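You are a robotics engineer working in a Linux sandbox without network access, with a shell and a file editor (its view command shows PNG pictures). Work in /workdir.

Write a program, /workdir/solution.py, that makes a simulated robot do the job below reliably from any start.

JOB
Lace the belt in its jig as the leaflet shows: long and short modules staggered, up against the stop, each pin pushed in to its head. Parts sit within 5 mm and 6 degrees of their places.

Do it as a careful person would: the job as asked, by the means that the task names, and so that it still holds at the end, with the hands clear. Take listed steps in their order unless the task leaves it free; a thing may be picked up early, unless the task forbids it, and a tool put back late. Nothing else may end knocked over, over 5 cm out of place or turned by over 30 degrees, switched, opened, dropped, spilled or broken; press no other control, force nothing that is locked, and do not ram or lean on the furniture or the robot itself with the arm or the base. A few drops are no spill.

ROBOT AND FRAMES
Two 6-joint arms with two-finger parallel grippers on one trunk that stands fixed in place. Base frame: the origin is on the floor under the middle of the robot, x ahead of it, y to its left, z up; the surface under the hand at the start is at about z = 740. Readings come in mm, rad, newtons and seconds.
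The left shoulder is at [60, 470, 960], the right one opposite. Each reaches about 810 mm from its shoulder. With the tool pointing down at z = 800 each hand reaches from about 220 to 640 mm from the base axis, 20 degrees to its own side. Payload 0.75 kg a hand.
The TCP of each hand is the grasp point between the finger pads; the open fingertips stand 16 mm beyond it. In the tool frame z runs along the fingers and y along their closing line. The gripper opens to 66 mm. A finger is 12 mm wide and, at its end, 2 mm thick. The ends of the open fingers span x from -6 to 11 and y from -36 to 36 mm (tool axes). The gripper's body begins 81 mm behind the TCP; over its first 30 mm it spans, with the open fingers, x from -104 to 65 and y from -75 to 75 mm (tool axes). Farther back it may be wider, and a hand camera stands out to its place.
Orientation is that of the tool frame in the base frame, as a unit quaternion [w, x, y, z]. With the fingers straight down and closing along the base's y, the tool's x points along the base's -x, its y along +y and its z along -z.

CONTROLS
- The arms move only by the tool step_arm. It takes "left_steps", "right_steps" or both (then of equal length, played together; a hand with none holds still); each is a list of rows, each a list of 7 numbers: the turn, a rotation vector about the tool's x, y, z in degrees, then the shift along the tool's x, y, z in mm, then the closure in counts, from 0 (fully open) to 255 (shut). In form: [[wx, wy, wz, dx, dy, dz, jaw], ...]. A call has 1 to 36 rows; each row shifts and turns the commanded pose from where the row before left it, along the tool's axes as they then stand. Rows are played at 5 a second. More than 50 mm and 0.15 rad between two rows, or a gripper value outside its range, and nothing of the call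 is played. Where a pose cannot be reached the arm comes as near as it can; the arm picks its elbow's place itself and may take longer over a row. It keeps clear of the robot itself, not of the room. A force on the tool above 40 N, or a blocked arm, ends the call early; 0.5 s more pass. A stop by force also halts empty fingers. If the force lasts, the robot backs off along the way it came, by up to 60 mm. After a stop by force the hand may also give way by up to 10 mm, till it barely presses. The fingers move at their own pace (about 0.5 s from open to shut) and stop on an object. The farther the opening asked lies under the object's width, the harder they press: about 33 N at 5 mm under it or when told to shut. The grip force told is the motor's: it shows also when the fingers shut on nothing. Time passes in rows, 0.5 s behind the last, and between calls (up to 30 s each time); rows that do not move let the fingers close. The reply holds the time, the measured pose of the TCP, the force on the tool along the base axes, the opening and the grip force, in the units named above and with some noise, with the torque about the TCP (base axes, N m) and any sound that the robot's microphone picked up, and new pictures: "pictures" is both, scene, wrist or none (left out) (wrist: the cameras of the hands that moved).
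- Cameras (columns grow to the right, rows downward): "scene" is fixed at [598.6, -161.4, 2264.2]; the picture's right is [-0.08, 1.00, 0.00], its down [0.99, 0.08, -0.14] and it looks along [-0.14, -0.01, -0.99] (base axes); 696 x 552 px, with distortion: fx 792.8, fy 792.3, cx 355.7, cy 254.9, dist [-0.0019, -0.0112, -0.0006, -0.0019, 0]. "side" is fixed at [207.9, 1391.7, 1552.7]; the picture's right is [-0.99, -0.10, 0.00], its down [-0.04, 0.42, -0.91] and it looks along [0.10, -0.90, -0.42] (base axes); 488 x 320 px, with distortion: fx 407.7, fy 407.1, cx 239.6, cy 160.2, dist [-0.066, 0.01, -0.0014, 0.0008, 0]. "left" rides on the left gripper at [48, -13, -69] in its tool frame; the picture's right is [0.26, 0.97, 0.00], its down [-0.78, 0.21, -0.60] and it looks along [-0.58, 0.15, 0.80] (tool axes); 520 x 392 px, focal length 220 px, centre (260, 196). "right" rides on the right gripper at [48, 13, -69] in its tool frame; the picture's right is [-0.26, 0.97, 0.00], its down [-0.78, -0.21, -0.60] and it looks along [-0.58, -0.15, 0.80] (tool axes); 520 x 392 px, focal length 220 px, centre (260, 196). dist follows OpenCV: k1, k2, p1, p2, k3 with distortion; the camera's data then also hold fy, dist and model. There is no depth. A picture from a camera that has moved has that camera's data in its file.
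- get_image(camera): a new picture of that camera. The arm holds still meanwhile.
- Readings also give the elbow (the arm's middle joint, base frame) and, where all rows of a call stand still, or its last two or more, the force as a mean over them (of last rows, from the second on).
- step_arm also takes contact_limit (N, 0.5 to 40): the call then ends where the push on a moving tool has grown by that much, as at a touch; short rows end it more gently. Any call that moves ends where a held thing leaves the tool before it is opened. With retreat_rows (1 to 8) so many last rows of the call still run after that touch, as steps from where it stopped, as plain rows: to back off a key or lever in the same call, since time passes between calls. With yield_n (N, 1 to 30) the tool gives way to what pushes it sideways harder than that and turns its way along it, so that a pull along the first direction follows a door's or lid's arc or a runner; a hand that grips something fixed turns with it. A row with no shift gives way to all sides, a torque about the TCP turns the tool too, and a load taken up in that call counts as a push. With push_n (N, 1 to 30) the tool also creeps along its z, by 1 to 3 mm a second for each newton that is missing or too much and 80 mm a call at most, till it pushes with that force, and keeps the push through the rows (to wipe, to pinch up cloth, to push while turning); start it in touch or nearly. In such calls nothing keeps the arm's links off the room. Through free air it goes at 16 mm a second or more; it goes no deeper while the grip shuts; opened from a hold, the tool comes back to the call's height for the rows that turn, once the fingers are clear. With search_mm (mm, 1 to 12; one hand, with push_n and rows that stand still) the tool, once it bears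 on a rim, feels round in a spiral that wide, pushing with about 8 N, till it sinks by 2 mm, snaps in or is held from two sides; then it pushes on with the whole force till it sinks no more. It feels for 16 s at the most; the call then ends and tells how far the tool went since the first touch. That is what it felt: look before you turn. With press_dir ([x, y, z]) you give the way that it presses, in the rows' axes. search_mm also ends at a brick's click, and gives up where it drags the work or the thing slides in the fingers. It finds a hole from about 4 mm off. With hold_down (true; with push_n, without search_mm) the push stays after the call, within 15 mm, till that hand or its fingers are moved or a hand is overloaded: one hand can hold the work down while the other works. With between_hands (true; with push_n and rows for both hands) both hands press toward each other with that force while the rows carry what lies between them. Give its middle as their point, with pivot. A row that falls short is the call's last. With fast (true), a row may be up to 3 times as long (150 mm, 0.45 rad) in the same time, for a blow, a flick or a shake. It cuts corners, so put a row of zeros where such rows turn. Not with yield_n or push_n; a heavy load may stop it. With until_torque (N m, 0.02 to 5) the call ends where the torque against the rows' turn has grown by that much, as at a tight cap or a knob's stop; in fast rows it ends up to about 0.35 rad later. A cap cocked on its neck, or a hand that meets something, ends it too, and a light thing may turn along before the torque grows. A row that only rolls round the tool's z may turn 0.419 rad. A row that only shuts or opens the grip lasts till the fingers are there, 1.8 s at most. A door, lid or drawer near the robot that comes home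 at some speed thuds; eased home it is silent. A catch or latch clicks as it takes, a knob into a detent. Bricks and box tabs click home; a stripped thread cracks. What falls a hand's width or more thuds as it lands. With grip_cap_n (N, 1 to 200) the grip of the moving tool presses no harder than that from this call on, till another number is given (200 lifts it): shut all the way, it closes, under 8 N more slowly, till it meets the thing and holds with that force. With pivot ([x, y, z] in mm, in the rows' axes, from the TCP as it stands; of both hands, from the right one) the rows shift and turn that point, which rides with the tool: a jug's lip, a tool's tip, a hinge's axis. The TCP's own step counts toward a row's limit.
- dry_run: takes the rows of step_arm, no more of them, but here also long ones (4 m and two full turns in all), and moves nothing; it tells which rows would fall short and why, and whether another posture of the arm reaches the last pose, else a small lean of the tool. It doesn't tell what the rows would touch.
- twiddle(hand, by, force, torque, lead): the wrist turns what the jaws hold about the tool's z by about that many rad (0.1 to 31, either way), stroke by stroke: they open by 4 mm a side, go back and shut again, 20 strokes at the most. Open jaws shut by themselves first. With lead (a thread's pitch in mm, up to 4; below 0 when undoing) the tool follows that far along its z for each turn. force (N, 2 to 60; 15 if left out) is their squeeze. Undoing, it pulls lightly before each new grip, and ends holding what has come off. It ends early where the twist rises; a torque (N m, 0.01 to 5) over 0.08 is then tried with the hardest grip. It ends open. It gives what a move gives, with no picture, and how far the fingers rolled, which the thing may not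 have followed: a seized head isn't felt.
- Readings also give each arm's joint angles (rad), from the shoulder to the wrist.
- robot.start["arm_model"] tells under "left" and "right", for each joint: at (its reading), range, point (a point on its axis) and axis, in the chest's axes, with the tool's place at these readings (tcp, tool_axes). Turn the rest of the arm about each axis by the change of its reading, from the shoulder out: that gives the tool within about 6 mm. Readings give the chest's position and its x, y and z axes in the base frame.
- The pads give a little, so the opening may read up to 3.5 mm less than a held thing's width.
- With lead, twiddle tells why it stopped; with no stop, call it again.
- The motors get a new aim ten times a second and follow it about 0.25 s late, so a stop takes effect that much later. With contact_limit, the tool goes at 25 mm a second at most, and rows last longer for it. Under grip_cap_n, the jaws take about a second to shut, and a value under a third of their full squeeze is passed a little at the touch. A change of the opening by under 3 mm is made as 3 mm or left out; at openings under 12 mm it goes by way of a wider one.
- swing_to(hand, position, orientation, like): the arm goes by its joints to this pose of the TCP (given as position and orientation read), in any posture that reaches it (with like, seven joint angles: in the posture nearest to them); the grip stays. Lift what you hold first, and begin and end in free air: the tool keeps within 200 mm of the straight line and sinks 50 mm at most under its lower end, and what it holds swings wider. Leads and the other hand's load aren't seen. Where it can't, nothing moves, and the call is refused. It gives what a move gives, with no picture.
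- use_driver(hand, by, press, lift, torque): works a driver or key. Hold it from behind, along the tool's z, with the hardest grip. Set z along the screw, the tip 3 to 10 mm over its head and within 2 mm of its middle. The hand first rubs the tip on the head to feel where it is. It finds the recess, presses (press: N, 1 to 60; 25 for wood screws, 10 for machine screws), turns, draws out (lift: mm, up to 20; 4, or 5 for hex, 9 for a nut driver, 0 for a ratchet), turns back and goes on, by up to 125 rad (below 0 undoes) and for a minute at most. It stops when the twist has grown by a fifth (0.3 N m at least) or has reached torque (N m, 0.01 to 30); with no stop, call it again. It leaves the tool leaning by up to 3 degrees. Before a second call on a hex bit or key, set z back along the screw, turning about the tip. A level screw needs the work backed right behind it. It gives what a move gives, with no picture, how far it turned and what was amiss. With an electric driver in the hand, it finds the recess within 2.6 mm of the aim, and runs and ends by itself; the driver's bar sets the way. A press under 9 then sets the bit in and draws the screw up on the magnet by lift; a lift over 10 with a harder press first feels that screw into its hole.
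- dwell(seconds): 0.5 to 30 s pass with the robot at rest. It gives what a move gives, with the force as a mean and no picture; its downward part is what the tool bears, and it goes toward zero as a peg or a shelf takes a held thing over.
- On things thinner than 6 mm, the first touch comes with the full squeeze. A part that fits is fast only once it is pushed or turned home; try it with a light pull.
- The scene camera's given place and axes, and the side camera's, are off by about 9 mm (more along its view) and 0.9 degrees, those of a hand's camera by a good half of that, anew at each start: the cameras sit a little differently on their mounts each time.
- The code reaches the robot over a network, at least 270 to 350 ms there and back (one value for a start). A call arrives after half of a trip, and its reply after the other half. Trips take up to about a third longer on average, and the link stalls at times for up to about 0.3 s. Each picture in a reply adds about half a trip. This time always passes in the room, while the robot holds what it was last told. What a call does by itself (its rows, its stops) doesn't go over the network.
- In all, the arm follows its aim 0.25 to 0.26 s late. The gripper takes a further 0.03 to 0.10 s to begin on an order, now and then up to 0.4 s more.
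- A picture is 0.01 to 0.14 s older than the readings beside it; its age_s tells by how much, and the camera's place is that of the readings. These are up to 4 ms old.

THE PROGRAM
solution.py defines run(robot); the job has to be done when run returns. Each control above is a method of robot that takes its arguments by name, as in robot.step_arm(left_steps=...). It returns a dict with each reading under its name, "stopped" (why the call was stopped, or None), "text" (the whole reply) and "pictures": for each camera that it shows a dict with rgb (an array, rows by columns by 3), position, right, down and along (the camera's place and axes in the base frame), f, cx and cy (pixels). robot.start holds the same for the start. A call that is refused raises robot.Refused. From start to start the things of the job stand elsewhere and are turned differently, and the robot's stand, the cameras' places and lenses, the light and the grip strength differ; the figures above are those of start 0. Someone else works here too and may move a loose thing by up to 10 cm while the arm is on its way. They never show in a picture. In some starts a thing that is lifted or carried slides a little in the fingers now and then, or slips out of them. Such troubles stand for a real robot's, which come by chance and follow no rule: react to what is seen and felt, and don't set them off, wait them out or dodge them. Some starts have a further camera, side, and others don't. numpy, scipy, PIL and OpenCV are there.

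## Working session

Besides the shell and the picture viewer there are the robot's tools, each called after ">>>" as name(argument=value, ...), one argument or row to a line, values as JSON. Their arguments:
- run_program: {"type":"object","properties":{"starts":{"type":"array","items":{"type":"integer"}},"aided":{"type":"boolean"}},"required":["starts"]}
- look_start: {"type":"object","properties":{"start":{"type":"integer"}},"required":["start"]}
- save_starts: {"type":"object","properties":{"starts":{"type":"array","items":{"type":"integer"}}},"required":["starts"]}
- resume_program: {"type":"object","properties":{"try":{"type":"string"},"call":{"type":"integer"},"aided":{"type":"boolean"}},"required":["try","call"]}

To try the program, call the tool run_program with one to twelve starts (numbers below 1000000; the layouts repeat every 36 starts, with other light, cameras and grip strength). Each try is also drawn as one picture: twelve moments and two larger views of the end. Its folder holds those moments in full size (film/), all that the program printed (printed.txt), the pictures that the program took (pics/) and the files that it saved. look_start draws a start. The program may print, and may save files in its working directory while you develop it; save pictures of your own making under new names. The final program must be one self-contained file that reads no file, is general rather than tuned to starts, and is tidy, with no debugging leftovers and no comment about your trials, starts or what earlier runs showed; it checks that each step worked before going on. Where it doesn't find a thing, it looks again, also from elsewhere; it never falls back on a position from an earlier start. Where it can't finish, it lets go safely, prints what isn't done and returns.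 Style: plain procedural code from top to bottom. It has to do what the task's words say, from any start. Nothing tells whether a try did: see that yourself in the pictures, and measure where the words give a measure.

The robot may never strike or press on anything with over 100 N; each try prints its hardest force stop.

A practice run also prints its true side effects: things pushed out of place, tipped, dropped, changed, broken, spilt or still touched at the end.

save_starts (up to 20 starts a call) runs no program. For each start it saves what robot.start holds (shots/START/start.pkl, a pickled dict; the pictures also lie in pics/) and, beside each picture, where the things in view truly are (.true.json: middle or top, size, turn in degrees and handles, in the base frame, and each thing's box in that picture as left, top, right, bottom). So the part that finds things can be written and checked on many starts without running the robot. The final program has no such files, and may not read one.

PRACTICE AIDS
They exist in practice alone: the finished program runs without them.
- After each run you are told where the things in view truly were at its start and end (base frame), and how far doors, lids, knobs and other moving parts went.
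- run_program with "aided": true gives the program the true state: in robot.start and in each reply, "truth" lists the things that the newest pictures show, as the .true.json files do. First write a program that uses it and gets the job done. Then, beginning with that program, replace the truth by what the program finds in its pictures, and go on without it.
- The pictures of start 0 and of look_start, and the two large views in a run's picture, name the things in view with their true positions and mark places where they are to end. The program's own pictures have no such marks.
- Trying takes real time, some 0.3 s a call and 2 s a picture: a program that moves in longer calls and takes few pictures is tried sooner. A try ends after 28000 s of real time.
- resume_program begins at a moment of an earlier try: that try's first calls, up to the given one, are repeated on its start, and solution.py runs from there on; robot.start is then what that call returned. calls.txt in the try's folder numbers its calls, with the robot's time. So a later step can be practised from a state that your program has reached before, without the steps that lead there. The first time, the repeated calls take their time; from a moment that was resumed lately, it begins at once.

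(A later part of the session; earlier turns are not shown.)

```bash
cd /workdir && sed -n 890,1345p solution.py
```

```text
def joints_for(w, hand, tool, margin=0.03):
    """The readings at which the tool truly has this pose, or None if the arm cannot take it."""
    arm = w.arm[hand]
    joints = inverse(arm, tool)
    if joints is None:
        return None
    joints = joints - joint_errors(w, hand)
    inside = (joints > arm.limits[:, 0] + margin).all() and (joints < arm.limits[:, 1] - margin).all()
    return joints if inside and joints[2] > 0.38 + margin and joints[4] > 0.15 + margin else None


def touches(tool, points, margin, boxes=GRIPPER):
    """Whether any of the points comes within margin of the gripper's body."""
    local = apply(inv(tool), points)
    return any(((local > low - margin) & (local < high + margin)).all(1).any() for low, high in boxes)


def near_leaflet(w, tool, margin):
    return "jig" in w.kind and touches(inv(where(w, "jig")) @ tool, w.leaflet, margin, [*GRIPPER, FINGERS])


def within_reach(w, hand, tool, margin):
    """Whether the arm can take this pose with some room to its joints' limits and to the robot's body."""
    joints = joints_for(w, hand, tool, margin)
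    if joints is None:
        return False
    return (np.abs(apply(forward(w.arm[hand], joints)[0], HULL)) - ROBOT_BODY).max(1).min() > 100 * margin + 2


def fingers_touch(tool, opening, points):
    x, y, z = apply(inv(tool), points).T
    up, out = TIP_Z - z, np.abs(y) - opening / 2
    return ((up > -1) & (up < 70) & (out > -1) & (out < 3 + 0.42 * up)
            & (x > TIP_BACK - 1.5 - 0.36 * up) & (x < TIP_FRONT + 1.5 + 0.2 * up)).any()


def slack(arm, joints):
    """How far the command has to lead these joints at rest, and the dead band to either side of that."""
    reach = np.array([1.0, norm(forward(arm, joints)[0][:2, 3] - arm.shoulder[:2]) / 1000])
    return reach @ SAG + arm.drift, reach @ DEAD_BAND


def play_rows(w, hand, commands):
    """Send joint commands as rows of step_arm, splitting those that would step too far."""
    arm, poses = w.arm[hand], [w.arm[hand].command]
    for joints in commands:
        origin = poses[-1]
        step = to_twist(inv(origin) @ forward(arm, joints)[0])
        parts = 1 + int(max(norm(step[:3]) / 46, norm(step[3:]) / 0.14))
        poses += [origin @ from_twist(step * part / parts) for part in range(1, parts + 1)]
    for first in range(0, len(poses) - 1, 36):
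        batch = poses[first:first + 37]
        steps = [to_twist(inv(before) @ after) for before, after in zip(batch, batch[1:])]
        rows = [[*np.degrees(step[3:]).tolist(), *step[:3].tolist(), arm.jaw] for step in steps]
        reply = w.robot.step_arm(**{hand + "_steps": rows}, pictures="none")
        take_readings(w, reply)
        arm.command = batch[-1]
        if reply["stopped"]:
            arm.command = forward(arm, arm.joints)[0]
            arm.drift, arm.drift_variance = np.zeros(6), SCATTER ** 2 + 0.003 ** 2
            raise Trouble(f"the {hand} arm was stopped ({reply['stopped']})")
        if "out of reach" in reply["text"]:
            take_command(w, hand)
            raise Trouble(f"the {hand} arm fell short of a pose")


def drive(w, hand, goals, speed=30.0, touching=False):
    """Go through joint readings, each joint led by its dead band, and leave the joints unstrained."""
    arm = w.arm[hand]
    start, commands = arm.joints, []
    for origin, goal in zip([start, *goals], goals):
        way = goal - origin
        length = max(norm(way[:3]) * 560, norm(way[3:5]) * 340, abs(way[3]) * 280 + abs(way[5]) * 280)
        shares = np.linspace(0, 1, int(length / speed) + 2)[1:]
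        if goal is goals[-1] and length / len(shares) > 8:
            shares = np.r_[shares[:-1], 1 - np.array([0.4, 0.12]) / len(shares), 1]
        sense, (lead, band) = np.sign(way) * (np.abs(way) > 0.0004), slack(arm, goal)
        commands += [origin + share * way + lead + sense * band for share in shares]
    play_rows(w, hand, commands + [commands[-1]] * 2 + [goals[-1] + lead])
    arm.drift_variance = arm.drift_variance + 0.0004 ** 2 + (0.006 * norm(goals[-1] - start)) ** 2
    if not touching:
        gain = np.abs(sense) * arm.drift_variance / (arm.drift_variance + SCATTER ** 2)
        arm.drift = np.clip(arm.drift + gain * np.clip(goals[-1] - arm.joints, -0.012, 0.012), -0.03, 0.03)
        arm.drift_variance = arm.drift_variance * (1 - gain)


def move(w, hand, tools, speed=30.0, touching=False):
    goals = [joints_for(w, hand, tool, 0.0) for tool in tools]
    if not goals or any(goal is None for goal in goals):
        raise Trouble(f"the {hand} arm cannot reach a pose on its way")
    drive(w, hand, goals, speed, touching)


def push_along(w, tools, way, most_lag):
    """Take the right hand through these poses one by one; False once it lags along the way by more than most_lag."""
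    for tool in tools:
        move(w, "right", [tool], 4.0, touching=True)
        if (tool - where(w, "right"))[:3, 3] @ way > most_lag:
            return False
    return True


def rise(w, hand, by, speed=15.0):
    """Move a hand straight up or down, or by the shoulder alone where that cannot be done."""
    goal = joints_for(w, hand, shift(z=by) @ where(w, hand), -0.02)
    drive(w, hand, [w.arm[hand].joints - np.eye(6)[1] * by / 600 if goal is None else goal], speed, touching=True)


def nudge(w, hand, point, target, tolerance):
    """One small move of a point that rides on the tool; the sticky joints take part only where it pays."""
    arm = w.arm[hand]
    tool, twists = forward(arm, arm.joints + joint_errors(w, hand))
    jac = adjoint(inv(tool @ point)) @ twists / tolerance[:, None]
    error = to_twist(inv(tool @ point) @ target) / tolerance
    options = []
    for big in product((False, True), repeat=3):
        use, step = np.r_[big, True, True, True], np.zeros(6)
        step[use] = np.linalg.solve(jac[:, use].T @ jac[:, use] + 100 * np.eye(use.sum()), jac[:, use].T @ error)
        options.append((norm(jac @ step - error) ** 2 + norm(jac * SCATTER * use) ** 2, step))
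    drive(w, hand, [arm.joints + min(options, key=lambda option: option[0])[1]], 6.0)


def settle(w, hand, point, target, tolerance, tries=6):
    """Nudge until the point is within tolerance of the target; returns the worst share of the tolerance."""
    for remaining in range(tries, -1, -1):
        worst = np.abs(to_twist(inv(where(w, hand) @ point) @ target) / tolerance).max()
        if worst <= 1 or not remaining:
            return worst
        nudge(w, hand, point, target, tolerance)


def raised(tool, height):
    return shift(z=max(height - tool[2, 3], 0.0)) @ tool


def lowest(w, hand, joints):
    """Height of the lowest of the fingertips and the corners of what they hold."""
    arm, points = w.arm[hand], [(0, 0, TIP_Z)]
    if arm.held:
        x, y = half_size(w.kind[arm.held])
        points += list(apply(w.value[arm.held], list(product((-x, x), (-y, y), (0,)))))
    return apply(forward(arm, joints + joint_errors(w, hand))[0], points)[:, 2].min()


def crossing(w, hand, start, end):
    """Joint readings on the way between two postures, lifted at the shoulder where the hand would dip."""
    floor, way = min(lowest(w, hand, start), lowest(w, hand, end)), []
    for joints in np.linspace(start, end, 2 + int(np.abs(end - start).max() / 0.4))[1:]:
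        radius = norm(forward(w.arm[hand], joints)[0][:2, 3] - w.arm[hand].shoulder[:2])
        way.append(joints - np.eye(6)[1] * max(floor - lowest(w, hand, joints), 0) / radius)
    return way


def travel(w, hand, tool, height):
    """Rise to a height, cross over by the joints, drawn in where the leaflet is in the way, and sink to the pose."""
    arm, goal = w.arm[hand], joints_for(w, hand, tool, 0.0)
    if goal is None:
        raise Trouble(f"the {hand} arm cannot reach a pose on its way")
    up, over = (joints_for(w, hand, raised(end, height), 0.0) for end in (where(w, hand), tool))
    up, over = arm.joints if up is None else up, goal if over is None else over
    for share in (0, 0.15, 0.3, 0.5, 0.75, 1):
        drawn_in = [joints + share * np.r_[0, FOLDED - joints[1:5], 0] for joints in (up, over)]
        path = np.linspace(*drawn_in, 16) + joint_errors(w, hand)
        if not any(near_leaflet(w, forward(arm, joints)[0], 22.0) for joints in path):
            break
    stops = [arm.joints, up, *drawn_in, over, goal]
    goals = [joints for a, b in zip(stops, stops[1:]) if norm(b - a) > 0.004 for joints in crossing(w, hand, a, b)]
    drive(w, hand, goals or [goal])


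def set_opening(w, hand, opening):
    arm = w.arm[hand]
    arm.jaw = float(np.round(255 * (1 - opening / FULL_OPENING)))
    take_readings(w, w.robot.step_arm(**{hand + "_steps": [[0, 0, 0, 0, 0, 0, arm.jaw]] * 2}, pictures="none"))


def take_command(w, hand):
    """Make the commanded pose a known one again, where the arm stands."""
    arm = w.arm[hand]
    arm.drift, arm.drift_variance = np.zeros(6), SCATTER ** 2
    arm.command = forward(arm, arm.joints + slack(arm, arm.joints)[0])[0]
    orientation = np.roll(Rotation.from_matrix(arm.command[:3, :3]).as_quat(), 1)
    take_readings(w, w.robot.swing_to(hand=hand, position=arm.command[:3, 3].tolist(), orientation=orientation.tolist(),
                                      like=np.insert(arm.joints, 2, 0.0).tolist()))


def park(w, hand, outward):
    """Put an arm aside, turned outward from straight ahead by so many degrees."""
    arm = w.arm[hand]
    azimuth = outward * np.sign(arm.shoulder[1])
    tool = lying(*arm.shoulder[:2], TABLE + 190, azimuth) @ shift(x=290) @ turn("y", 180)
    if norm(where(w, hand)[:2, 3] - tool[:2, 3]) > 40:
        travel(w, hand, tool, max(where(w, hand)[2, 3], TABLE + 130))


# ---------------------------------------------------------------- picking up and setting down

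def pinch(tilt, tip):
    """The tool facing along y and leaning back by tilt, with the middle of its fingers' ends at tip."""
    facing = pose(rotation=[[0, 1, 0], [1, 0, 0], [0, 0, -1]])
    return shift(*tip) @ turn("x", tilt) @ facing @ shift(-(TIP_BACK + TIP_FRONT) / 2, 0, -TIP_Z)


def heel(tilt):
    """How far the rear corners of the leaning fingers' ends lie under their middles."""
    return (TIP_FRONT - TIP_BACK) / 2 * np.sin(np.radians(tilt))


def skewed(grip, degrees):
    tip = shift(*apply(grip, (0, 0, TIP_Z)))
    return tip @ turn("z", degrees) @ inv(tip) @ grip


def knuckle_grip(kind, cell, tilt):
    """The tool, in a module's frame, with its fingers in the gaps beside one rear knuckle."""
    return pinch(tilt, (knuckle_x(kind, cell), -HINGE - 0.5 - 0.15 * max(10 - tilt, 0), 3.0 + heel(tilt)))


def across_grip(x, y, tilt):
    """The tool, in a module's frame, facing along the hinges with its fingers to either side of the module."""
    return shift(x, y) @ turn("z", -90) @ pinch(tilt, (0, 3.0 * (tilt > 15), 2.0 + heel(tilt)))


def pin_grip(tilt, depth=5.5):
    return shift(x=PIN_REACH - PIN_HALF) @ turn("z", 90) @ pinch(tilt, (0, 0, -depth))


def opening_for(kind, grip):
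    return FULL_OPENING if kind in CELLS and abs(grip[1, 1]) > 0.7 else PINCH_OPENING


def can_work_at(w, hand, tool, margin, points=np.zeros((0, 3)), opening=PINCH_OPENING):
    """Whether the hand can sink to this pose from above, clear of robot, table, leaflet and the points."""
    boxes = GRIPPER if opening else GRIPPER[1:]
    return (within_reach(w, hand, tool, margin) and within_reach(w, hand, shift(z=70) @ tool, margin)
            and apply(tool, [corner for box in boxes for corner in product(*box.T)])[:, 2].min() > TABLE + 5
            and not near_leaflet(w, tool, 4.0) and not touches(tool, points, 4.0, boxes)
            and not any(fingers_touch(shift(z=z) @ tool, opening, points) for z in (0, 5, 10)))


def holding(w, hand):
    arm = w.arm[hand]
    return arm.held is not None and arm.opening > (6.5 if w.kind[arm.held] in CELLS else 2.0)


def check_load(w, hand):
    """Make sure by feel and by sight that the load is still there, and learn how it sits in the fingers."""
    if not holding(w, hand) or w.arm[hand].held not in look(w, hand).seen:
        raise Trouble(f"the {hand} hand has lost its load")


def locate(w, hand, name):
    """Measure a loose thing with a hand camera, or forget it if that does not show it; returns the view."""
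    view = look(w, hand, name)
    if name not in view.seen:
        del w.kind[name]
        raise Trouble(f"{name} is not where it was")
    return view


def draw_out(w, hand):
    """If the hand holds a pin whose point sticks in the belt, draw it back along itself."""
    name = w.arm[hand].held
    if w.kind[name] == "pin":
        x, y, z = apply(inv(where(w, "jig")) @ where(w, name), (-PIN_HALF, 0, 0))
        if 0 < x < BELT_WIDTH + 3 and -PITCH * len(w.laid) / 2 < y < 0 < z < THICK:
            move(w, hand, [where(w, name) @ shift(x=BELT_WIDTH + 10 - x) @ inv(w.value[name])], 6.0, touching=True)


def approach(w, hand, name, half, grip, heights):
    """Come down over a loose thing, looking at it from each height; returns its frame, turned by half."""
    planned = where(w, name) @ turn("z", half)
    loosen(w, name, amounts(1.5, 1.5, 0, 0, 0, 1.0))
    for height in heights:
        if height == heights[0]:
            travel(w, hand, shift(z=height) @ planned @ grip, TABLE + 90)
            take_command(w, hand)
        else:
            move(w, hand, [planned @ shift(z=height) @ grip], 15.0)
        locate(w, hand, name)
        change, planned = inv(planned), where(w, name) @ turn("z", half)
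        if np.abs(to_twist(change @ planned) / amounts(12, 12, 9, 8, 8, 8)).max() > 1:
            raise Trouble(f"{name} lies otherwise than expected")
    return planned


def take(w, hand, name, half, grip, heights=(70, 35, 17)):
    """Pinch a loose thing, whose frame is first turned by half (0 or 180 degrees), and lift it."""
    kind, tip, tolerance = w.kind[name], shift(z=TIP_Z), amounts(1.6, 1.3, 1.6, 1.5, 2, 1.5)
    w.missed[name] += 1
    set_opening(w, hand, opening_for(kind, grip))
    planned = approach(w, hand, name, half, grip, heights)
    settle(w, hand, tip, planned @ shift(z=heights[-1]) @ grip @ tip, tolerance, 4)
    move(w, hand, [planned @ grip], 8.0)
    if settle(w, hand, tip, planned @ grip @ tip, tolerance, 3) > 2:
        locate(w, hand, name)
        planned = where(w, name) @ turn("z", half)
        if settle(w, hand, tip, planned @ grip @ tip, amounts(3, 2.5, 5, 3, 4, 3), 2) > 1:
            raise Trouble(f"the fingers do not get down beside {name}")
    set_opening(w, hand, 0.0)
    skew = wrap(heading(grip @ turn("z", 90)), 90)
    between_pads = from_twist(to_twist(inv(where(w, hand)) @ planned @ grip) * (1, 0, 1, 0, 1, 0))
    in_hand = between_pads @ inv(skewed(grip, -skew))
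    put(w, name, in_hand, np.zeros(6), hand)
    doubt = amounts(0.8, 0.7, 0.8, 1.5, 1.0, 1.5)
    if kind == "pin":
        wobble = 0.05 if apply(grip, (0, 0, TIP_Z))[2] < -5 else 0.4
        doubt = amounts(0.7, wobble, 0.7, wobble, 0.6, wobble)
    loosen(w, name, doubt * (1 + abs(skew) / 7), inv(in_hand) @ tip)
    w.arm[hand].held = name
    if holding(w, hand):
        draw_out(w, hand)
        move(w, hand, [shift(z=z) @ where(w, hand) for z in (12, CARRY_HEIGHT)], 12.0)
    check_load(w, hand)
    w.missed[name] = 0


def release(w, hand, level):
    """Open the fingers on a thing that rests at this level, lift them off it and look at it."""
    arm = w.arm[hand]
    name, place, arm.held = arm.held, where(w, arm.held), None
    put(w, name, lying(*place[:2, 3], level, heading(place)), amounts(1.0, 1.0, 0.1, 0.1, 0.1, 1.5))
    if w.kind[name] == "pin":
        loosen(w, name, amounts(1, 4, 1, 0, 1, 3))
    set_opening(w, hand, min(arm.opening + 9, FULL_OPENING))
    move(w, hand, [shift(z=z) @ where(w, hand) for z in (16, 40)], 10.0)
    locate(w, hand, name)


def set_down(w, hand):
    """Lower what a hand still holds onto whatever lies under it."""
    arm = w.arm[hand]
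    if holding(w, hand):
        draw_out(w, hand)
        kind = w.kind[arm.held]
        level = ground(upper_sides(w), where(w, arm.held), half_size(kind)) + 2 + HEAD_RADIUS * (kind == "pin")
        rise(w, hand, min(level - lowest(w, hand, arm.joints), 0.0), 10.0)


def let_go(w, hand):
    """Open a hand and lift it clear; a module that it held is then looked for under it."""
    arm = w.arm[hand]
    if arm.held:
        name, place, arm.held = arm.held, where(w, arm.held), None
        level = TABLE + JIG_HEIGHT * over_plate(w, place)
        put(w, name, lying(*place[:2, 3], level, heading(place)), amounts(2, 2, 0.1, 0.1, 0.1, 2))
        if w.kind[name] == "pin":
            del w.kind[name]
    if arm.jaw == 255:
        set_opening(w, hand, min(arm.opening + 9, FULL_OPENING))
    if where(w, hand)[2, 3] < TABLE + 80:
        rise(w, hand, TABLE + 90 - where(w, hand)[2, 3])


def like_ways(kind):
    """The turns, in degrees, after which a thing looks the same."""
    return (0, 180) if kind in CELLS else (0,)


def free_spots(w, name, next_grip):
    """Clear places on the table where the right hand can take a thing with next_grip, nearest first."""
    kind, start, others, spots = w.kind[name], where(w, name), upper_sides(w, name), []
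    room, level = np.add(half_size(kind), (12, 18)), TABLE + (PIN_RADIUS + 1) * (kind == "pin")
    for x, y, angle in product(range(240, 561, 20), range(-200, 221, 20), range(-180, 0, 30)):
        alike = [lying(x, y, level, angle + half) for half in like_ways(kind)]
        if (not over_plate(w, alike[0], 90) and ground(others, alike[0], room) == TABLE
                and any(can_work_at(w, "right", spot @ next_grip, 0.2) for spot in alike)):
            spots += alike
    return sorted(spots, key=lambda spot: norm((spot - start)[:3, 3]) + abs(heading(inv(start) @ spot)) / 2)


def grips_on(kind):
    """All ways to pinch a thing, each with a measure of how awkward it is."""
    if kind == "pin":
        return [(abs(tilt - 10) / 20, shift(x) @ turn("z", half) @ pin_grip(tilt, 3.0 - heel(tilt)))
                for tilt, (x, half) in product((0, 10, 20), ((0, 0), (50, 0), (0, 180), (-50, 180)))]
    end, aside, grips = -half_size(kind)[0], (BODY - HINGE - RADIUS) / 2, []
    spans = [(0, 0, 0), (0, 0, 13), (-CELL, 0, 0), (-CELL, 0, -13), *product((end + 3, end), (aside,), (0, -12, 12))]
    for tilt in (0, 10, 20, 28, 35, 41):
        grips += [(abs(tilt - 10) / 20 + abs(knuckle_x(kind, cell)) / 20 + abs(skew) / 10,
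                   skewed(knuckle_grip(kind, cell, tilt), skew))
                  for cell, skew in product(range(0, CELLS[kind], 2), (0, -10, 10, -20, 20))]
        grips += [(abs(tilt - 10) / 20 + 0.7 - x / 20 + abs(skew) / 10, skewed(across_grip(x, y, tilt), skew))
                  for x, y, skew in spans]
    return grips


def dragging(w, name):
    """A hand, and the poses in which its shut fingers draw a module over its knuckles toward the shoulder."""
    place, points = where(w, name), upper_sides(w, name)
    for inset, margin, tilt, roll, hand in product((0, 6, 11, 17), (0.02, 0.003), (30, 40, 46, 52), (90, -90), HANDS):
        x, y, _ = place[:3, 3] - w.arm[hand].shoulder
        outward = lying(*place[:3, 3], np.degrees(np.arctan2(-x, y)))
        end_on = abs(wrap(heading(inv(outward) @ place), 180)) > 65
        back = outward @ shift((HINGE - 1) * ((end_on + w.missed[name]) % 2), -inset, THICK)
        tools = [back @ shift(0, -far, -min(1.8 * far, 7)) @ turn("x", tilt - far / 4) @ turn("z", roll)
                 @ pinch(0, (0, 0, 0)) for far in (0, 4, 15, 30, 45, 60)]
        if not over_plate(w, tools[-1], 30) and all(can_work_at(w, hand, tool, margin, points, 0.0) for tool in tools):
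            return hand, tools
    return None, []


def drag(w, name):
    """Draw in a module that no hand can pinch where it lies; False if no fingertip gets there either."""
    place, (hand, tools) = where(w, name), dragging(w, name)
    if not tools:
        return False
    park(w, "left" if hand == "right" else "right", 0)
    set_opening(w, hand, 0.0)
    correction = shift(*(approach(w, hand, name, 0, inv(place) @ tools[0], (70, 35)) - place)[:3, 3])
    move(w, hand, [correction @ shift(z=8) @ tools[0]], 8.0)
    for part in (tools[:2], tools[2:]):
        move(w, hand, [correction @ tool for tool in part], 4.0, touching=True)
    pulled = shift(*0.7 * (tools[-1] - tools[0])[:2, 3])
    put(w, name, pulled @ where(w, name), amounts(20, 20, 0.1, 0.1, 0.1, 20))
    rise(w, hand, 60)
    locate(w, hand, name)
    w.missed[name] += int(norm((where(w, name) - place)[:2, 3]) < 8)
    return True


def bring_near(w, name, next_grip):
    """Move a loose thing to where the right hand can take it; False if no hand can get at it."""
    kind, place, ways = w.kind[name], where(w, name), []
    points, chance = upper_sides(w, name if kind == "pin" else None), np.random.default_rng(w.missed[name])
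    for hand, half, (cost, grip) in product(HANDS, like_ways(kind), grips_on(kind)):
        tool = place @ turn("z", half) @ grip
        joints = joints_for(w, hand, tool, 0.02)
        if joints is not None:
            strain = max(0.8 - joints[2], 0.5 - joints[4], abs(joints[5]) - 2.7, 0) + 4 * max(joints[1] - 1.1, 0)
            variety = 0.5 * w.missed[name] * chance.random()
            ways.append((cost + 6 * strain + 3 * near_leaflet(w, tool, 15.0) + variety, hand, half, grip))
    spots = free_spots(w, name, next_grip)
    for _, hand, half, grip in sorted(ways, key=lambda way: way[0]):
        if can_work_at(w, hand, place @ turn("z", half) @ grip, 0.02, points, opening_for(kind, grip)):
            spot = next((spot for spot in spots if can_work_at(w, hand, spot @ turn("z", half) @ grip, 0.1)), None)
            if spot is not None:
                break
    else:
        return kind in CELLS and bool(spots) and drag(w, name)
    park(w, "left" if hand == "right" else "right", 0)
    take(w, hand, name, half, grip)
    spot = spot @ turn("z", half)
    travel(w, hand, shift(z=22) @ spot @ inv(w.value[name]), where(w, hand)[2, 3])
    check_load(w, hand)
    move(w, hand, [shift(z=0.5) @ spot @ inv(w.value[name])], 8.0, touching=True)
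    release(w, hand, spot[2, 3])
    return True


# ---------------------------------------------------------------- getting the parts

def views_of_bench(w):
    """The scene camera's view with the arms aside in two ways, then the hands' views as they pass over the bench."""
    for left, right in ((40, 90), (80, 60)):
```

```bash
cd /workdir && sed -n 1345,1810p solution.py
```

```text
    for left, right in ((40, 90), (80, 60)):
        park(w, "left", left)
        park(w, "right", right)
        yield snapshot(w, "scene")
    for hand, lanes in (("right", (-250, -70, 90, -450, -700)), ("left", (90, 270))):
        set_opening(w, hand, PINCH_OPENING)
        for y, x in product(lanes, (330, 490)):
            azimuth = np.degrees(np.arctan2(y - w.arm[hand].shoulder[1], x))
            tool = lying(x, y, TABLE + 170, azimuth + 90) @ pinch(0, (0, 0, 0))
            if can_work_at(w, hand, tool, 0.02):
                travel(w, hand, tool, TABLE + 170)
                yield snapshot(w, hand)
        park(w, hand, 40)


def search(w, kinds):
    """Look over the bench until the jig and all loose things of these kinds are found."""
    for name in [name for kind in kinds for name in loose(w, kind)]:
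        del w.kind[name], w.missed[name]
    for view in views_of_bench(w):
        if view.camera == "scene camera":
            scene = view
        if "jig" in w.kind:
            measure(w, view, "jig", 80.0)
        elif not find_jig(w, view):
            continue
        find_leaflet(w, scene)
        for kind in kinds:
            find_loose(w, view, kind)
        if not any(missing(w, kind) for kind in kinds):
            break
    w.unfound.update({kind: missing(w, kind) for kind in kinds})


def supply(w, kind):
    """The loose things of one kind, searched for anew if one has gone astray or none is known."""
    if missing(w, kind) > w.unfound[kind] or not loose(w, kind):
        search(w, [kind])
    return loose(w, kind)


def wake(w, hand):
    """Take over an arm and learn from its fingers where its camera sits; the fit that suits all views counts."""
    take_command(w, hand)
    arm, name, start, views, outcomes = w.arm[hand], hand + " fingers", where(w, hand), [], []
    for degrees, opening in product((50, 0), (FULL_OPENING, 2 * PINCH_OPENING, PINCH_OPENING)):
        if opening == FULL_OPENING:
            move(w, hand, [start @ turn("z", degrees * np.sign(arm.shoulder[1]))])
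        set_opening(w, hand, opening)
        views.append(snapshot(w, hand))
    value, cov = w.value, w.cov
    for first in range(len(views)):
        w.value, w.cov = dict(value), cov.copy()
        fits = [measure(w, view, name, 80.0) and view.quality[name] for view in views[first:] + views[:first]]
        outcomes.append((np.mean(fits), w.value, w.cov))
    quality, w.value, w.cov = max(outcomes, key=lambda outcome: outcome[0])
    if quality < GOOD_FIT:
        w.value, w.cov = value, cov
        raise Trouble(f"the {hand} camera does not show its fingers clearly")


def get_bearings(w):
    """Find everything, then learn how far the right arm's readings are off."""
    search(w, ("long", "short", "pin"))
    if "jig" not in w.kind:
        raise Trouble("the jig was not found")
    stations = [(80, -150, 140, 180), (60, -170, 100, 90), (70, -130, 70, 20), (70, -190, 70, 40), (90, -200, 120, 130)]
    value, cov, agreeing = dict(w.value), w.cov.copy(), 0
    for enough, station in product((3, 2), stations):
        tool = where(w, "jig") @ lying(*station) @ pinch(10, (0, 0, 0))
        if agreeing < enough and can_work_at(w, "right", tool, 0.05):
            travel(w, "right", tool, TABLE + 150)
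            view, agreeing = look(w, "right"), agreeing + 1
            if "jig" not in view.seen or view.quality["jig"] < SURE_FIT:
                w.value, w.cov, agreeing = dict(value), cov.copy(), 0
    if agreeing < 2:
        raise Trouble("the right hand's views of the jig do not agree")


def fetch_module(w, kind, grip):
    """Get a module of this kind into the right hand, first of all one that lies in the jig; returns its name."""
    names = supply(w, kind)
    names = [name for name in names if over_plate(w, where(w, name), 30)] or names
    for _ in range(4):
        names.sort(key=lambda name: (w.missed[name] // 2, norm(where(w, name)[:2, 3] - w.arm["right"].shoulder[:2])))
        points = upper_sides(w)
        for name in names:
            tools = {half: where(w, name) @ turn("z", half) @ grip for half in (0, 180)}
            halves = [half for half in tools if can_work_at(w, "right", tools[half], 0.06, points)]
            if halves and w.missed[name] < 3:
                park(w, "left", 40)
                take(w, "right", name, max(halves, key=lambda half: joints_for(w, "right", tools[half])[4]), grip)
                return name
        if not any(bring_near(w, name, grip) for name in names):
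            break
    w.unfound[kind] = -1
    raise Trouble(f"no {kind} module was found within reach")


def size_up(w, name):
    """Look at a loose pin from both sides, for its height, its slope and the end that has the head."""
    set_opening(w, "right", FULL_OPENING)
    loosen(w, name, amounts(2, 2, 1, 0, 0.5, 1.0))
    widths = np.zeros(2)
    for aside, half in product((-35, 35), (0, 180)):
        place = lying(*where(w, name)[:3, 3], heading(where(w, name)))
        tool = place @ shift(0, aside, 65) @ turn("z", half) @ pin_grip(30)
        if abs(wrap(heading(inv(where(w, "jig")) @ place) + half)) <= 90 and can_work_at(w, "right", tool, 0.02):
            travel(w, "right", tool, TABLE + 90)
            view = locate(w, "right", name)
            widths = np.maximum(widths, [end_width(w, view, name, end) for end in (-1, 1)])
    if widths[0] > max(widths[1], 8.3) or widths[0] < 4 < widths[1] < 7.7:
        put(w, name, where(w, name) @ turn("z", 180), amounts(3, 2, 2, 0, 1, 1))


def fetch_pin(w, hinge):
    """Get a pin into the right hand, first the one that lies most in the way of this hinge; returns its name."""
    names, beside = supply(w, "pin"), inv(mouth(w, hinge) @ shift(x=150))
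    names.sort(key=lambda name: (w.missed[name] // 2, norm(apply(beside @ where(w, name), (-60, 0, 0)) * (0.2, 1, 0))))
    for _ in range(3):
        park(w, "left", 40)
        for name in names:
            size_up(w, name)
            points, at = upper_sides(w, name), where(w, name) @ shift(x=PIN_REACH - PIN_HALF)
            room = at[2, 3] - ground(points, at, (10, 12))
            for tilt in (30, 20, 10) if room > 9 else (20, 10, 30):
                grip = pin_grip(tilt, np.clip(room - heel(tilt), 1.0, 5.5))
                if can_work_at(w, "right", where(w, name) @ grip, 0.05, points[points[:, 2] > at[2, 3] - room + 1]):
                    take(w, "right", name, 0, grip, (35, 17))
                    return name
        if not any(bring_near(w, name, pin_grip(20, 2.0)) for name in names):
            break
    w.unfound["pin"] = -1
    raise Trouble("no pin was found within reach")


# ---------------------------------------------------------------- laying the rows

def slot(row, side):
    """Kind and place in the jig of the left (0) or right (1) module of a row, counted from the stop."""
    kind = ("long", "short")[(row + side) % 2]
    half = CELLS[kind] * CELL / 2
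    return kind, shift(BELT_WIDTH - half if side else half, -HINGE - RADIUS - PITCH * row)


def displacement(w, name, row, side):
    """A module's pose as seen from its place in the belt."""
    return inv(where(w, "jig") @ slot(row, side)[1]) @ where(w, name)


def aim(w, row, side):
    """Where a module fits best between the rail and the modules that lie there already."""
    kind, place = slot(row, side)
    first = int(place[0, 3] / CELL - CELLS[kind] / 2)
    lows = [displacement(w, w.laid[row, 0], row, 0)[0, 3] - 1 if side else -1.2]
    highs, depths = [], [0.0] * (row == 0)
    for before in (0, 1) if row else ():
        other, other_place = slot(row - 1, before)
        for cell in range(0, CELLS[other], 2):
            tip = np.array([knuckle_x(other, cell), -HINGE - RADIUS, 0])
            x, y, _ = apply(displacement(w, w.laid[row - 1, before], row - 1, before), tip) - tip
            number = int((other_place[0, 3] + tip[0]) / CELL) - first
            if 0 <= number < CELLS[kind]:
                lows.append(x - 1)
                depths.append(y)
            if 0 < number <= CELLS[kind]:
                highs.append(x + 1)
    x = (max(lows) + min(highs)) / 2 if row else max(lows) + 1.1
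    return where(w, "jig") @ place @ shift(x, np.mean(depths))


def grip_for(w, row, side):
    """A grip with which the right arm works well at this place in the belt."""
    kind, place = slot(row, side)
    for margin, cell, tilt in product((0.08, 0.02), range(CELLS[kind] // 2, -side, -2), (10, 14, 6, 18, 2, 24, 30)):
        tools = [where(w, "jig") @ place @ shift(*at) @ knuckle_grip(kind, cell, tilt)
                 for at in ((0, 3, 0), (2, -24, 0), (5, -35, 6), (6, -50, 28))]
        if all(within_reach(w, "right", tool, margin) for tool in tools):
            return knuckle_grip(kind, cell, tilt)
    raise Trouble("the right arm cannot work in the jig")


def jostle(w, row):
    """Allow for the modules of a row and of the one before having been pushed a little."""
    for (other_row, _), name in w.laid.items():
        if row - 1 <= other_row <= row:
            loosen(w, name, amounts(0.6, 0.6, 0, 0, 0, 0.6))


def slide_in(w, name, row, side):
    """Slide the held module into its place, drawing back whenever its knuckles meet those of the row before."""
    front, tolerance = shift(y=HINGE + RADIUS, z=RADIUS), amounts(0.45, 1.3, 1.2, 2.0, 1.0, 0.9)
    before = -17.5 if row else -5.0

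    def tool_at(x, y, z):
        return aim(w, row, side) @ shift(x, y, z) @ inv(w.value[name])

    def depth():
        return (inv(aim(w, row, side) @ front) @ where(w, name) @ front)[1, 3]

    x, y, _ = (inv(aim(w, row, side)) @ where(w, name))[:3, 3]
    beside_rail = -slot(row, side)[1][0, 3] - 70
    if y > -30 and x < beside_rail + 40 and within_reach(w, "right", tool_at(beside_rail, -60, 30), 0.03):
        travel(w, "right", tool_at(beside_rail, -60, 30), where(w, "right")[2, 3])
    travel(w, "right", tool_at(6, -48, CARRY_HEIGHT - JIG_HEIGHT), where(w, "right")[2, 3])
    check_load(w, "right")
    move(w, "right", [tool_at(5, -32, 9), tool_at(2.5, before - 5, 3)], 10.0)
    check_load(w, "right")
    for _ in range(8):
        if row:
            settle(w, "right", w.value[name] @ front, aim(w, row, side) @ shift(0, before, 1.5) @ front, tolerance)
            move(w, "right", [tool_at(0, before + 8, 1.5)], 3.0, touching=True)
            if depth() < -12:
                jostle(w, row)
                check_load(w, "right")
        for beyond in (2.0, 3.5, 5.0) if depth() > -12.3 else ():
            move(w, "right", [tool_at(0, beyond, 1.0)], 3.0, touching=True)
            jostle(w, row)
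            check_load(w, "right")
            if depth() > -0.5:
                return move(w, "right", [tool_at(0, 0.3, 0.3)], 3.0, touching=True)
            if depth() < -6:
                break
        move(w, "right", [tool_at(0, before - 1, 1.5)], 6.0, touching=True)
    raise Trouble(f"{name} does not slide into its place")


def seating(w, row, side):
    """The twist by which a laid module lies off the place where it fits."""
    return to_twist(inv(aim(w, row, side)) @ where(w, w.laid[row, side]))


def astray(w, row, side):
    return np.abs(seating(w, row, side) / amounts(2.5, 6, 3, 3, 3, 5)).max() > 1


def gap(w, row, side):
    """How far the worse end of a laid module stands back from where it fits."""
    off = seating(w, row, side)
    return abs(off[5]) * half_size(slot(row, side)[0])[0] - off[1]


def lay_module(w, row, side):
    """See to it that a module lies at this place in the belt and that its row is pushed up."""
    if (row, side) in w.laid and astray(w, row, side):
        del w.laid[row, side]
    if (row, side) not in w.laid:
        name = fetch_module(w, slot(row, side)[0], grip_for(w, row, side))
        slide_in(w, name, row, side)
        jostle(w, row)
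        release(w, "right", TABLE + JIG_HEIGHT)
        w.laid[row, side] = name
    for laid_side in range(side + 1):
        if not astray(w, row, laid_side) and gap(w, row, laid_side) > 1.2:
            tamp(w, row, laid_side)
    if astray(w, row, side):
        raise Trouble(f"{w.laid[row, side]} did not stay in its place")


def tamp(w, row, side):
    """Push a laid module toward the stop with the open fingers in its rear gaps."""
    name, grip = w.laid[row, side], shift(z=1) @ grip_for(w, row, side)
    set_opening(w, "right", PINCH_OPENING)
    travel(w, "right", where(w, name) @ shift(0, -16, 22) @ grip, TABLE + 80)
    look(w, "right")
    behind = where(w, name) @ shift(y=-15) @ grip
    move(w, "right", [behind], 8.0)
    settle(w, "right", np.eye(4), behind, amounts(2, 1.5, 1.5, 2, 2, 2), 3)
    room = max(-seating(w, row, side)[1], 0) + max(-displacement(w, w.laid[0, side], 0, side)[1, 3], 0)
    move(w, "right", [where(w, name) @ shift(y=6.5 + room) @ grip], 4.0, touching=True)
    move(w, "right", [shift(z=z) @ behind for z in (0, 40)], 10.0, touching=True)
    jostle(w, row)
    look(w, "right")


# ---------------------------------------------------------------- the pins

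def mouth(w, hinge):
    """The open end of a hinge's bore, with x pointing out of the belt."""
    first, second = (apply(inv(where(w, "jig")) @ where(w, w.laid[row, 1]),
                           (CELLS[slot(row, 1)[0]] * CELL / 2 - 0.5, y, RADIUS))
                     for row, y in ((hinge + 1, HINGE), (hinge, -HINGE)))
    return where(w, "jig") @ shift(first[0], 0.7 * first[1] + 0.3 * second[1], RADIUS)


def thread(w, name, hinge):
    """Put the point of the held pin through the first knuckles, with its head a little high at first."""
    point, tolerance = shift(x=-PIN_HALF), amounts(1.5, 0.5, 0.6, 30, 1.0, 0.8)

    def pin_at(depth, z=0.0):
        return mouth(w, hinge) @ shift(-depth, 0, z) @ turn("y", -np.interp(depth, (10, 40), (1.4, 0.5))) @ inv(point)

    def tool_at(*at):
        return pin_at(*at) @ inv(w.value[name])

    def miss(*at):
        return to_twist(inv(pin_at(*at) @ point) @ where(w, name) @ point)

    travel(w, "right", tool_at(-14, 22), where(w, "right")[2, 3])
    check_load(w, "right")
    move(w, "right", [tool_at(-16, 3), tool_at(-9)], 8.0)
    check_load(w, "right")
    for z in (0, -1.3, 1.3, -2.6, 2.6):
        for _ in range(3):
            settle(w, "right", w.value[name] @ point, pin_at(-3.5, z) @ point, tolerance)
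            check_load(w, "right")
            if np.abs(miss(-3.5, z) / tolerance).max() < 1.3:
                break
        inward = -mouth(w, hinge)[:3, 0]
        if push_along(w, [tool_at(depth, z) for depth in (7, 17)], inward, 4.5):
            jostle(w, hinge + 1)
            look(w, "right")
            room = (inv(mouth(w, hinge)) @ where(w, "right") @ shift(z=TIP_Z))[0, 3] - 10
            if (miss(17)[0] < 4.5 and gap(w, hinge + 1, 1) < 2.5
                    and push_along(w, [tool_at(17 + room * share) for share in (0.5, 1)], inward, 8.0)):
                w.threaded.add(hinge)
                del w.kind[name]
                w.parent[name] = w.arm["right"].held = None
                return set_opening(w, "right", 14.0)
        move(w, "right", [tool_at(depth) for depth in (0, -7)], 5.0, touching=True)
        jostle(w, hinge + 1)
        loosen(w, name, amounts(1.0, 0.1, 0.5, 0, 1.0, 0.2), shift(x=PIN_REACH - PIN_HALF))
        check_load(w, "right")
        if gap(w, hinge + 1, 1) > 2.5:
            break
    raise Trouble(f"{name} does not enter its hinge")


def beside_hinge(w, hinge, out, z, tilt):
    """The tool facing the belt's open side, its fingertips out from the mouth of a hinge and z over the bore."""
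    return mouth(w, hinge) @ shift(out, 0, z) @ turn("z", 90) @ pinch(tilt, (0, 0, 0))


def standing_out(w, hinge):
    """Look down on a hinge's mouth and measure how far a pin stands out of it, head included; 0 without a pin."""
    travel(w, "right", beside_hinge(w, hinge, 2, 22, 30), TABLE + JIG_HEIGHT + RADIUS + 36)
    set_opening(w, "right", 2 * PINCH_OPENING)
    jostle(w, hinge + 1)
    view = look(w, "right")
    x, y = np.mgrid[0:130:0.2, -20:20:0.5]
    grid = np.stack([x, y, np.full_like(x, HEAD_RADIUS)], -1)
    pixels = project(view.picture, apply(inv(where(w, view.camera)) @ mouth(w, hinge), grid)).astype(np.float32)
    red, _, blue = cv2.remap(balanced(view.picture["rgb"]), pixels, None, cv2.INTER_LINEAR).transpose(2, 0, 1)
    pin = (blue - red > 0.25 * (blue + red) + 4) & (np.abs(y) < 3.6 + 0.12 * x)
    along = np.r_[0.0, x[pin.sum(1) >= 5, 0]]
    return along[np.argmax(np.r_[np.diff(along) > 3, True])]


def feed(w, hinge, out, most_lag):
    """Pinch a pin that stands out and carry it in, a little lifted, until the fingers are at the belt."""
    start, tip = min(out - 2, 68), shift(z=TIP_Z)
    set_opening(w, "right", PINCH_OPENING)
    move(w, "right", [beside_hinge(w, hinge, start, z, 10) for z in (12, -4)], 10.0)
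    settle(w, "right", tip, beside_hinge(w, hinge, start, -4, 10) @ tip, amounts(2, 0.8, 1, 2, 3, 2), 3)
    set_opening(w, "right", 0.0)
    if w.arm["right"].opening < 2:
        w.threaded.discard(hinge)
        raise Trouble("the pin is not in its hinge")
    tools = [beside_hinge(w, hinge, x, -2.3, 10) for x in np.linspace(start, 9, int(start / 13) + 2)]
    push_along(w, tools, -mouth(w, hinge)[:3, 0], most_lag)
    drive(w, "right", [w.arm["right"].joints], touching=True)
    set_opening(w, "right", w.arm["right"].opening + 9)


def push_home(w, hinge, out, most_lag, beyond, z):
    """Push on the head with the shut fingers, their tips z over the bore, until it meets the belt."""
    front = 5.1
    start = beside_hinge(w, hinge, out + front + 6, z, 10)
    set_opening(w, "right", 0.0)
    move(w, "right", [shift(z=22) @ start, start], 12.0)
    settle(w, "right", shift(z=TIP_Z), start @ shift(z=TIP_Z), amounts(2.5, 0.8, 1.2, 2, 3, 2), 3)
    steps = np.linspace(out + 3, HEAD_THICK - beyond, int(out / 13) + 2)[1:]
    push_along(w, [beside_hinge(w, hinge, x + front, z, 10) for x in steps], -mouth(w, hinge)[:3, 0], most_lag)
    back = shift(*7 * mouth(w, hinge)[:3, 0]) @ where(w, "right")
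    move(w, "right", [back, shift(z=25) @ back], 10.0, touching=True)


def lace_pin(w, hinge):
    """See to it that a hinge has a pin and that the pin is in to its head."""
    w.laced.discard(hinge)
    out = standing_out(w, hinge) if hinge in w.threaded and (hinge + 1, 1) in w.laid else 0.0
    if out < 2:
        for side in (0, 1) if max(w.laid)[0] == hinge + 1 else ():
            lay_module(w, hinge + 1, side)
        thread(w, fetch_pin(w, hinge), hinge)
        out = standing_out(w, hinge)
    for setbacks in range(5):
        home = HEAD_THICK + 0.5 + 0.3 * setbacks
        while out > home:
            if out > (17 if setbacks % 2 else 75):
                feed(w, hinge, out, 9.0 + 3 * setbacks)
            else:
                push_home(w, hinge, out, 9.0 + 3 * setbacks, 1.5 + setbacks, (-3, -1, -6, 0, -8)[setbacks])
            before, out = out, standing_out(w, hinge)
            if out > before - 5:
                break
        if 2 < out <= home:
            return w.laced.add(hinge)
        if out > 10:
            for side in (0, 1):
                tamp(w, max(w.laid)[0], side)
            out = standing_out(w, hinge)
    raise Trouble(f"pin {hinge + 1} is not in to its head")


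# ---------------------------------------------------------------- the job

def close_up(w):
    """See to it that the first row is up against the stop."""
    for _ in range(3):
        for side in (0, 1):
            jostle(w, 0)
            travel(w, "right", shift(z=45) @ where(w, w.laid[0, side]) @ grip_for(w, 0, side), TABLE + 100)
            if w.laid[0, side] not in look(w, "right").seen:
                raise Trouble("the first row is not seen at the stop")
            if displacement(w, w.laid[0, side], 0, side)[1, 3] < -1.0:
                tamp(w, ROWS - 1, side)
                break
        else:
            return
    raise Trouble("the belt does not stay up against the stop")


def persist(w, step, *arguments):
    """Repeat a step until it goes through; after each mishap the hands let go and rise."""
    for remaining in range(ATTEMPTS, 0, -1):
        try:
            return step(w, *arguments)
        except (Trouble, w.robot.Refused) as trouble:
            print(f"Mishap: {trouble}.")
            clear_hands(w)
            if remaining == 1:
                raise


def clear_hands(w):
    for hand, step in product(HANDS, (set_down, let_go)):
        try:
            step(w, hand)
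        except (Trouble, w.robot.Refused) as trouble:
            print(f"Mishap: {trouble}.")


def run(robot):
    w = new_world(robot)
    steps = [(f"setting up the {hand} arm", wake, hand) for hand in HANDS] + [("finding the parts", get_bearings)]
    for row in range(ROWS):
        steps += [(f"row {row + 1} {HANDS[side]} module", lay_module, row, side) for side in (0, 1)]
        steps += [(f"pin {row}", lace_pin, row - 1)] * (row > 0)
    steps += [(f"check of pin {hinge + 1}", lace_pin, hinge) for hinge in range(ROWS - 1)]
    steps += [("check at the stop", close_up)]
    try:
        while steps:
            persist(w, *steps[0][1:])
            del steps[0]
        for hand in HANDS:
            persist(w, park, hand, 0)
    except (Trouble, robot.Refused):
        clear_hands(w)
    undone = ", ".join(step[0] for step in steps)
    print(f"Not done: {undone}." if steps else "The belt is laced and up against the stop.")
```

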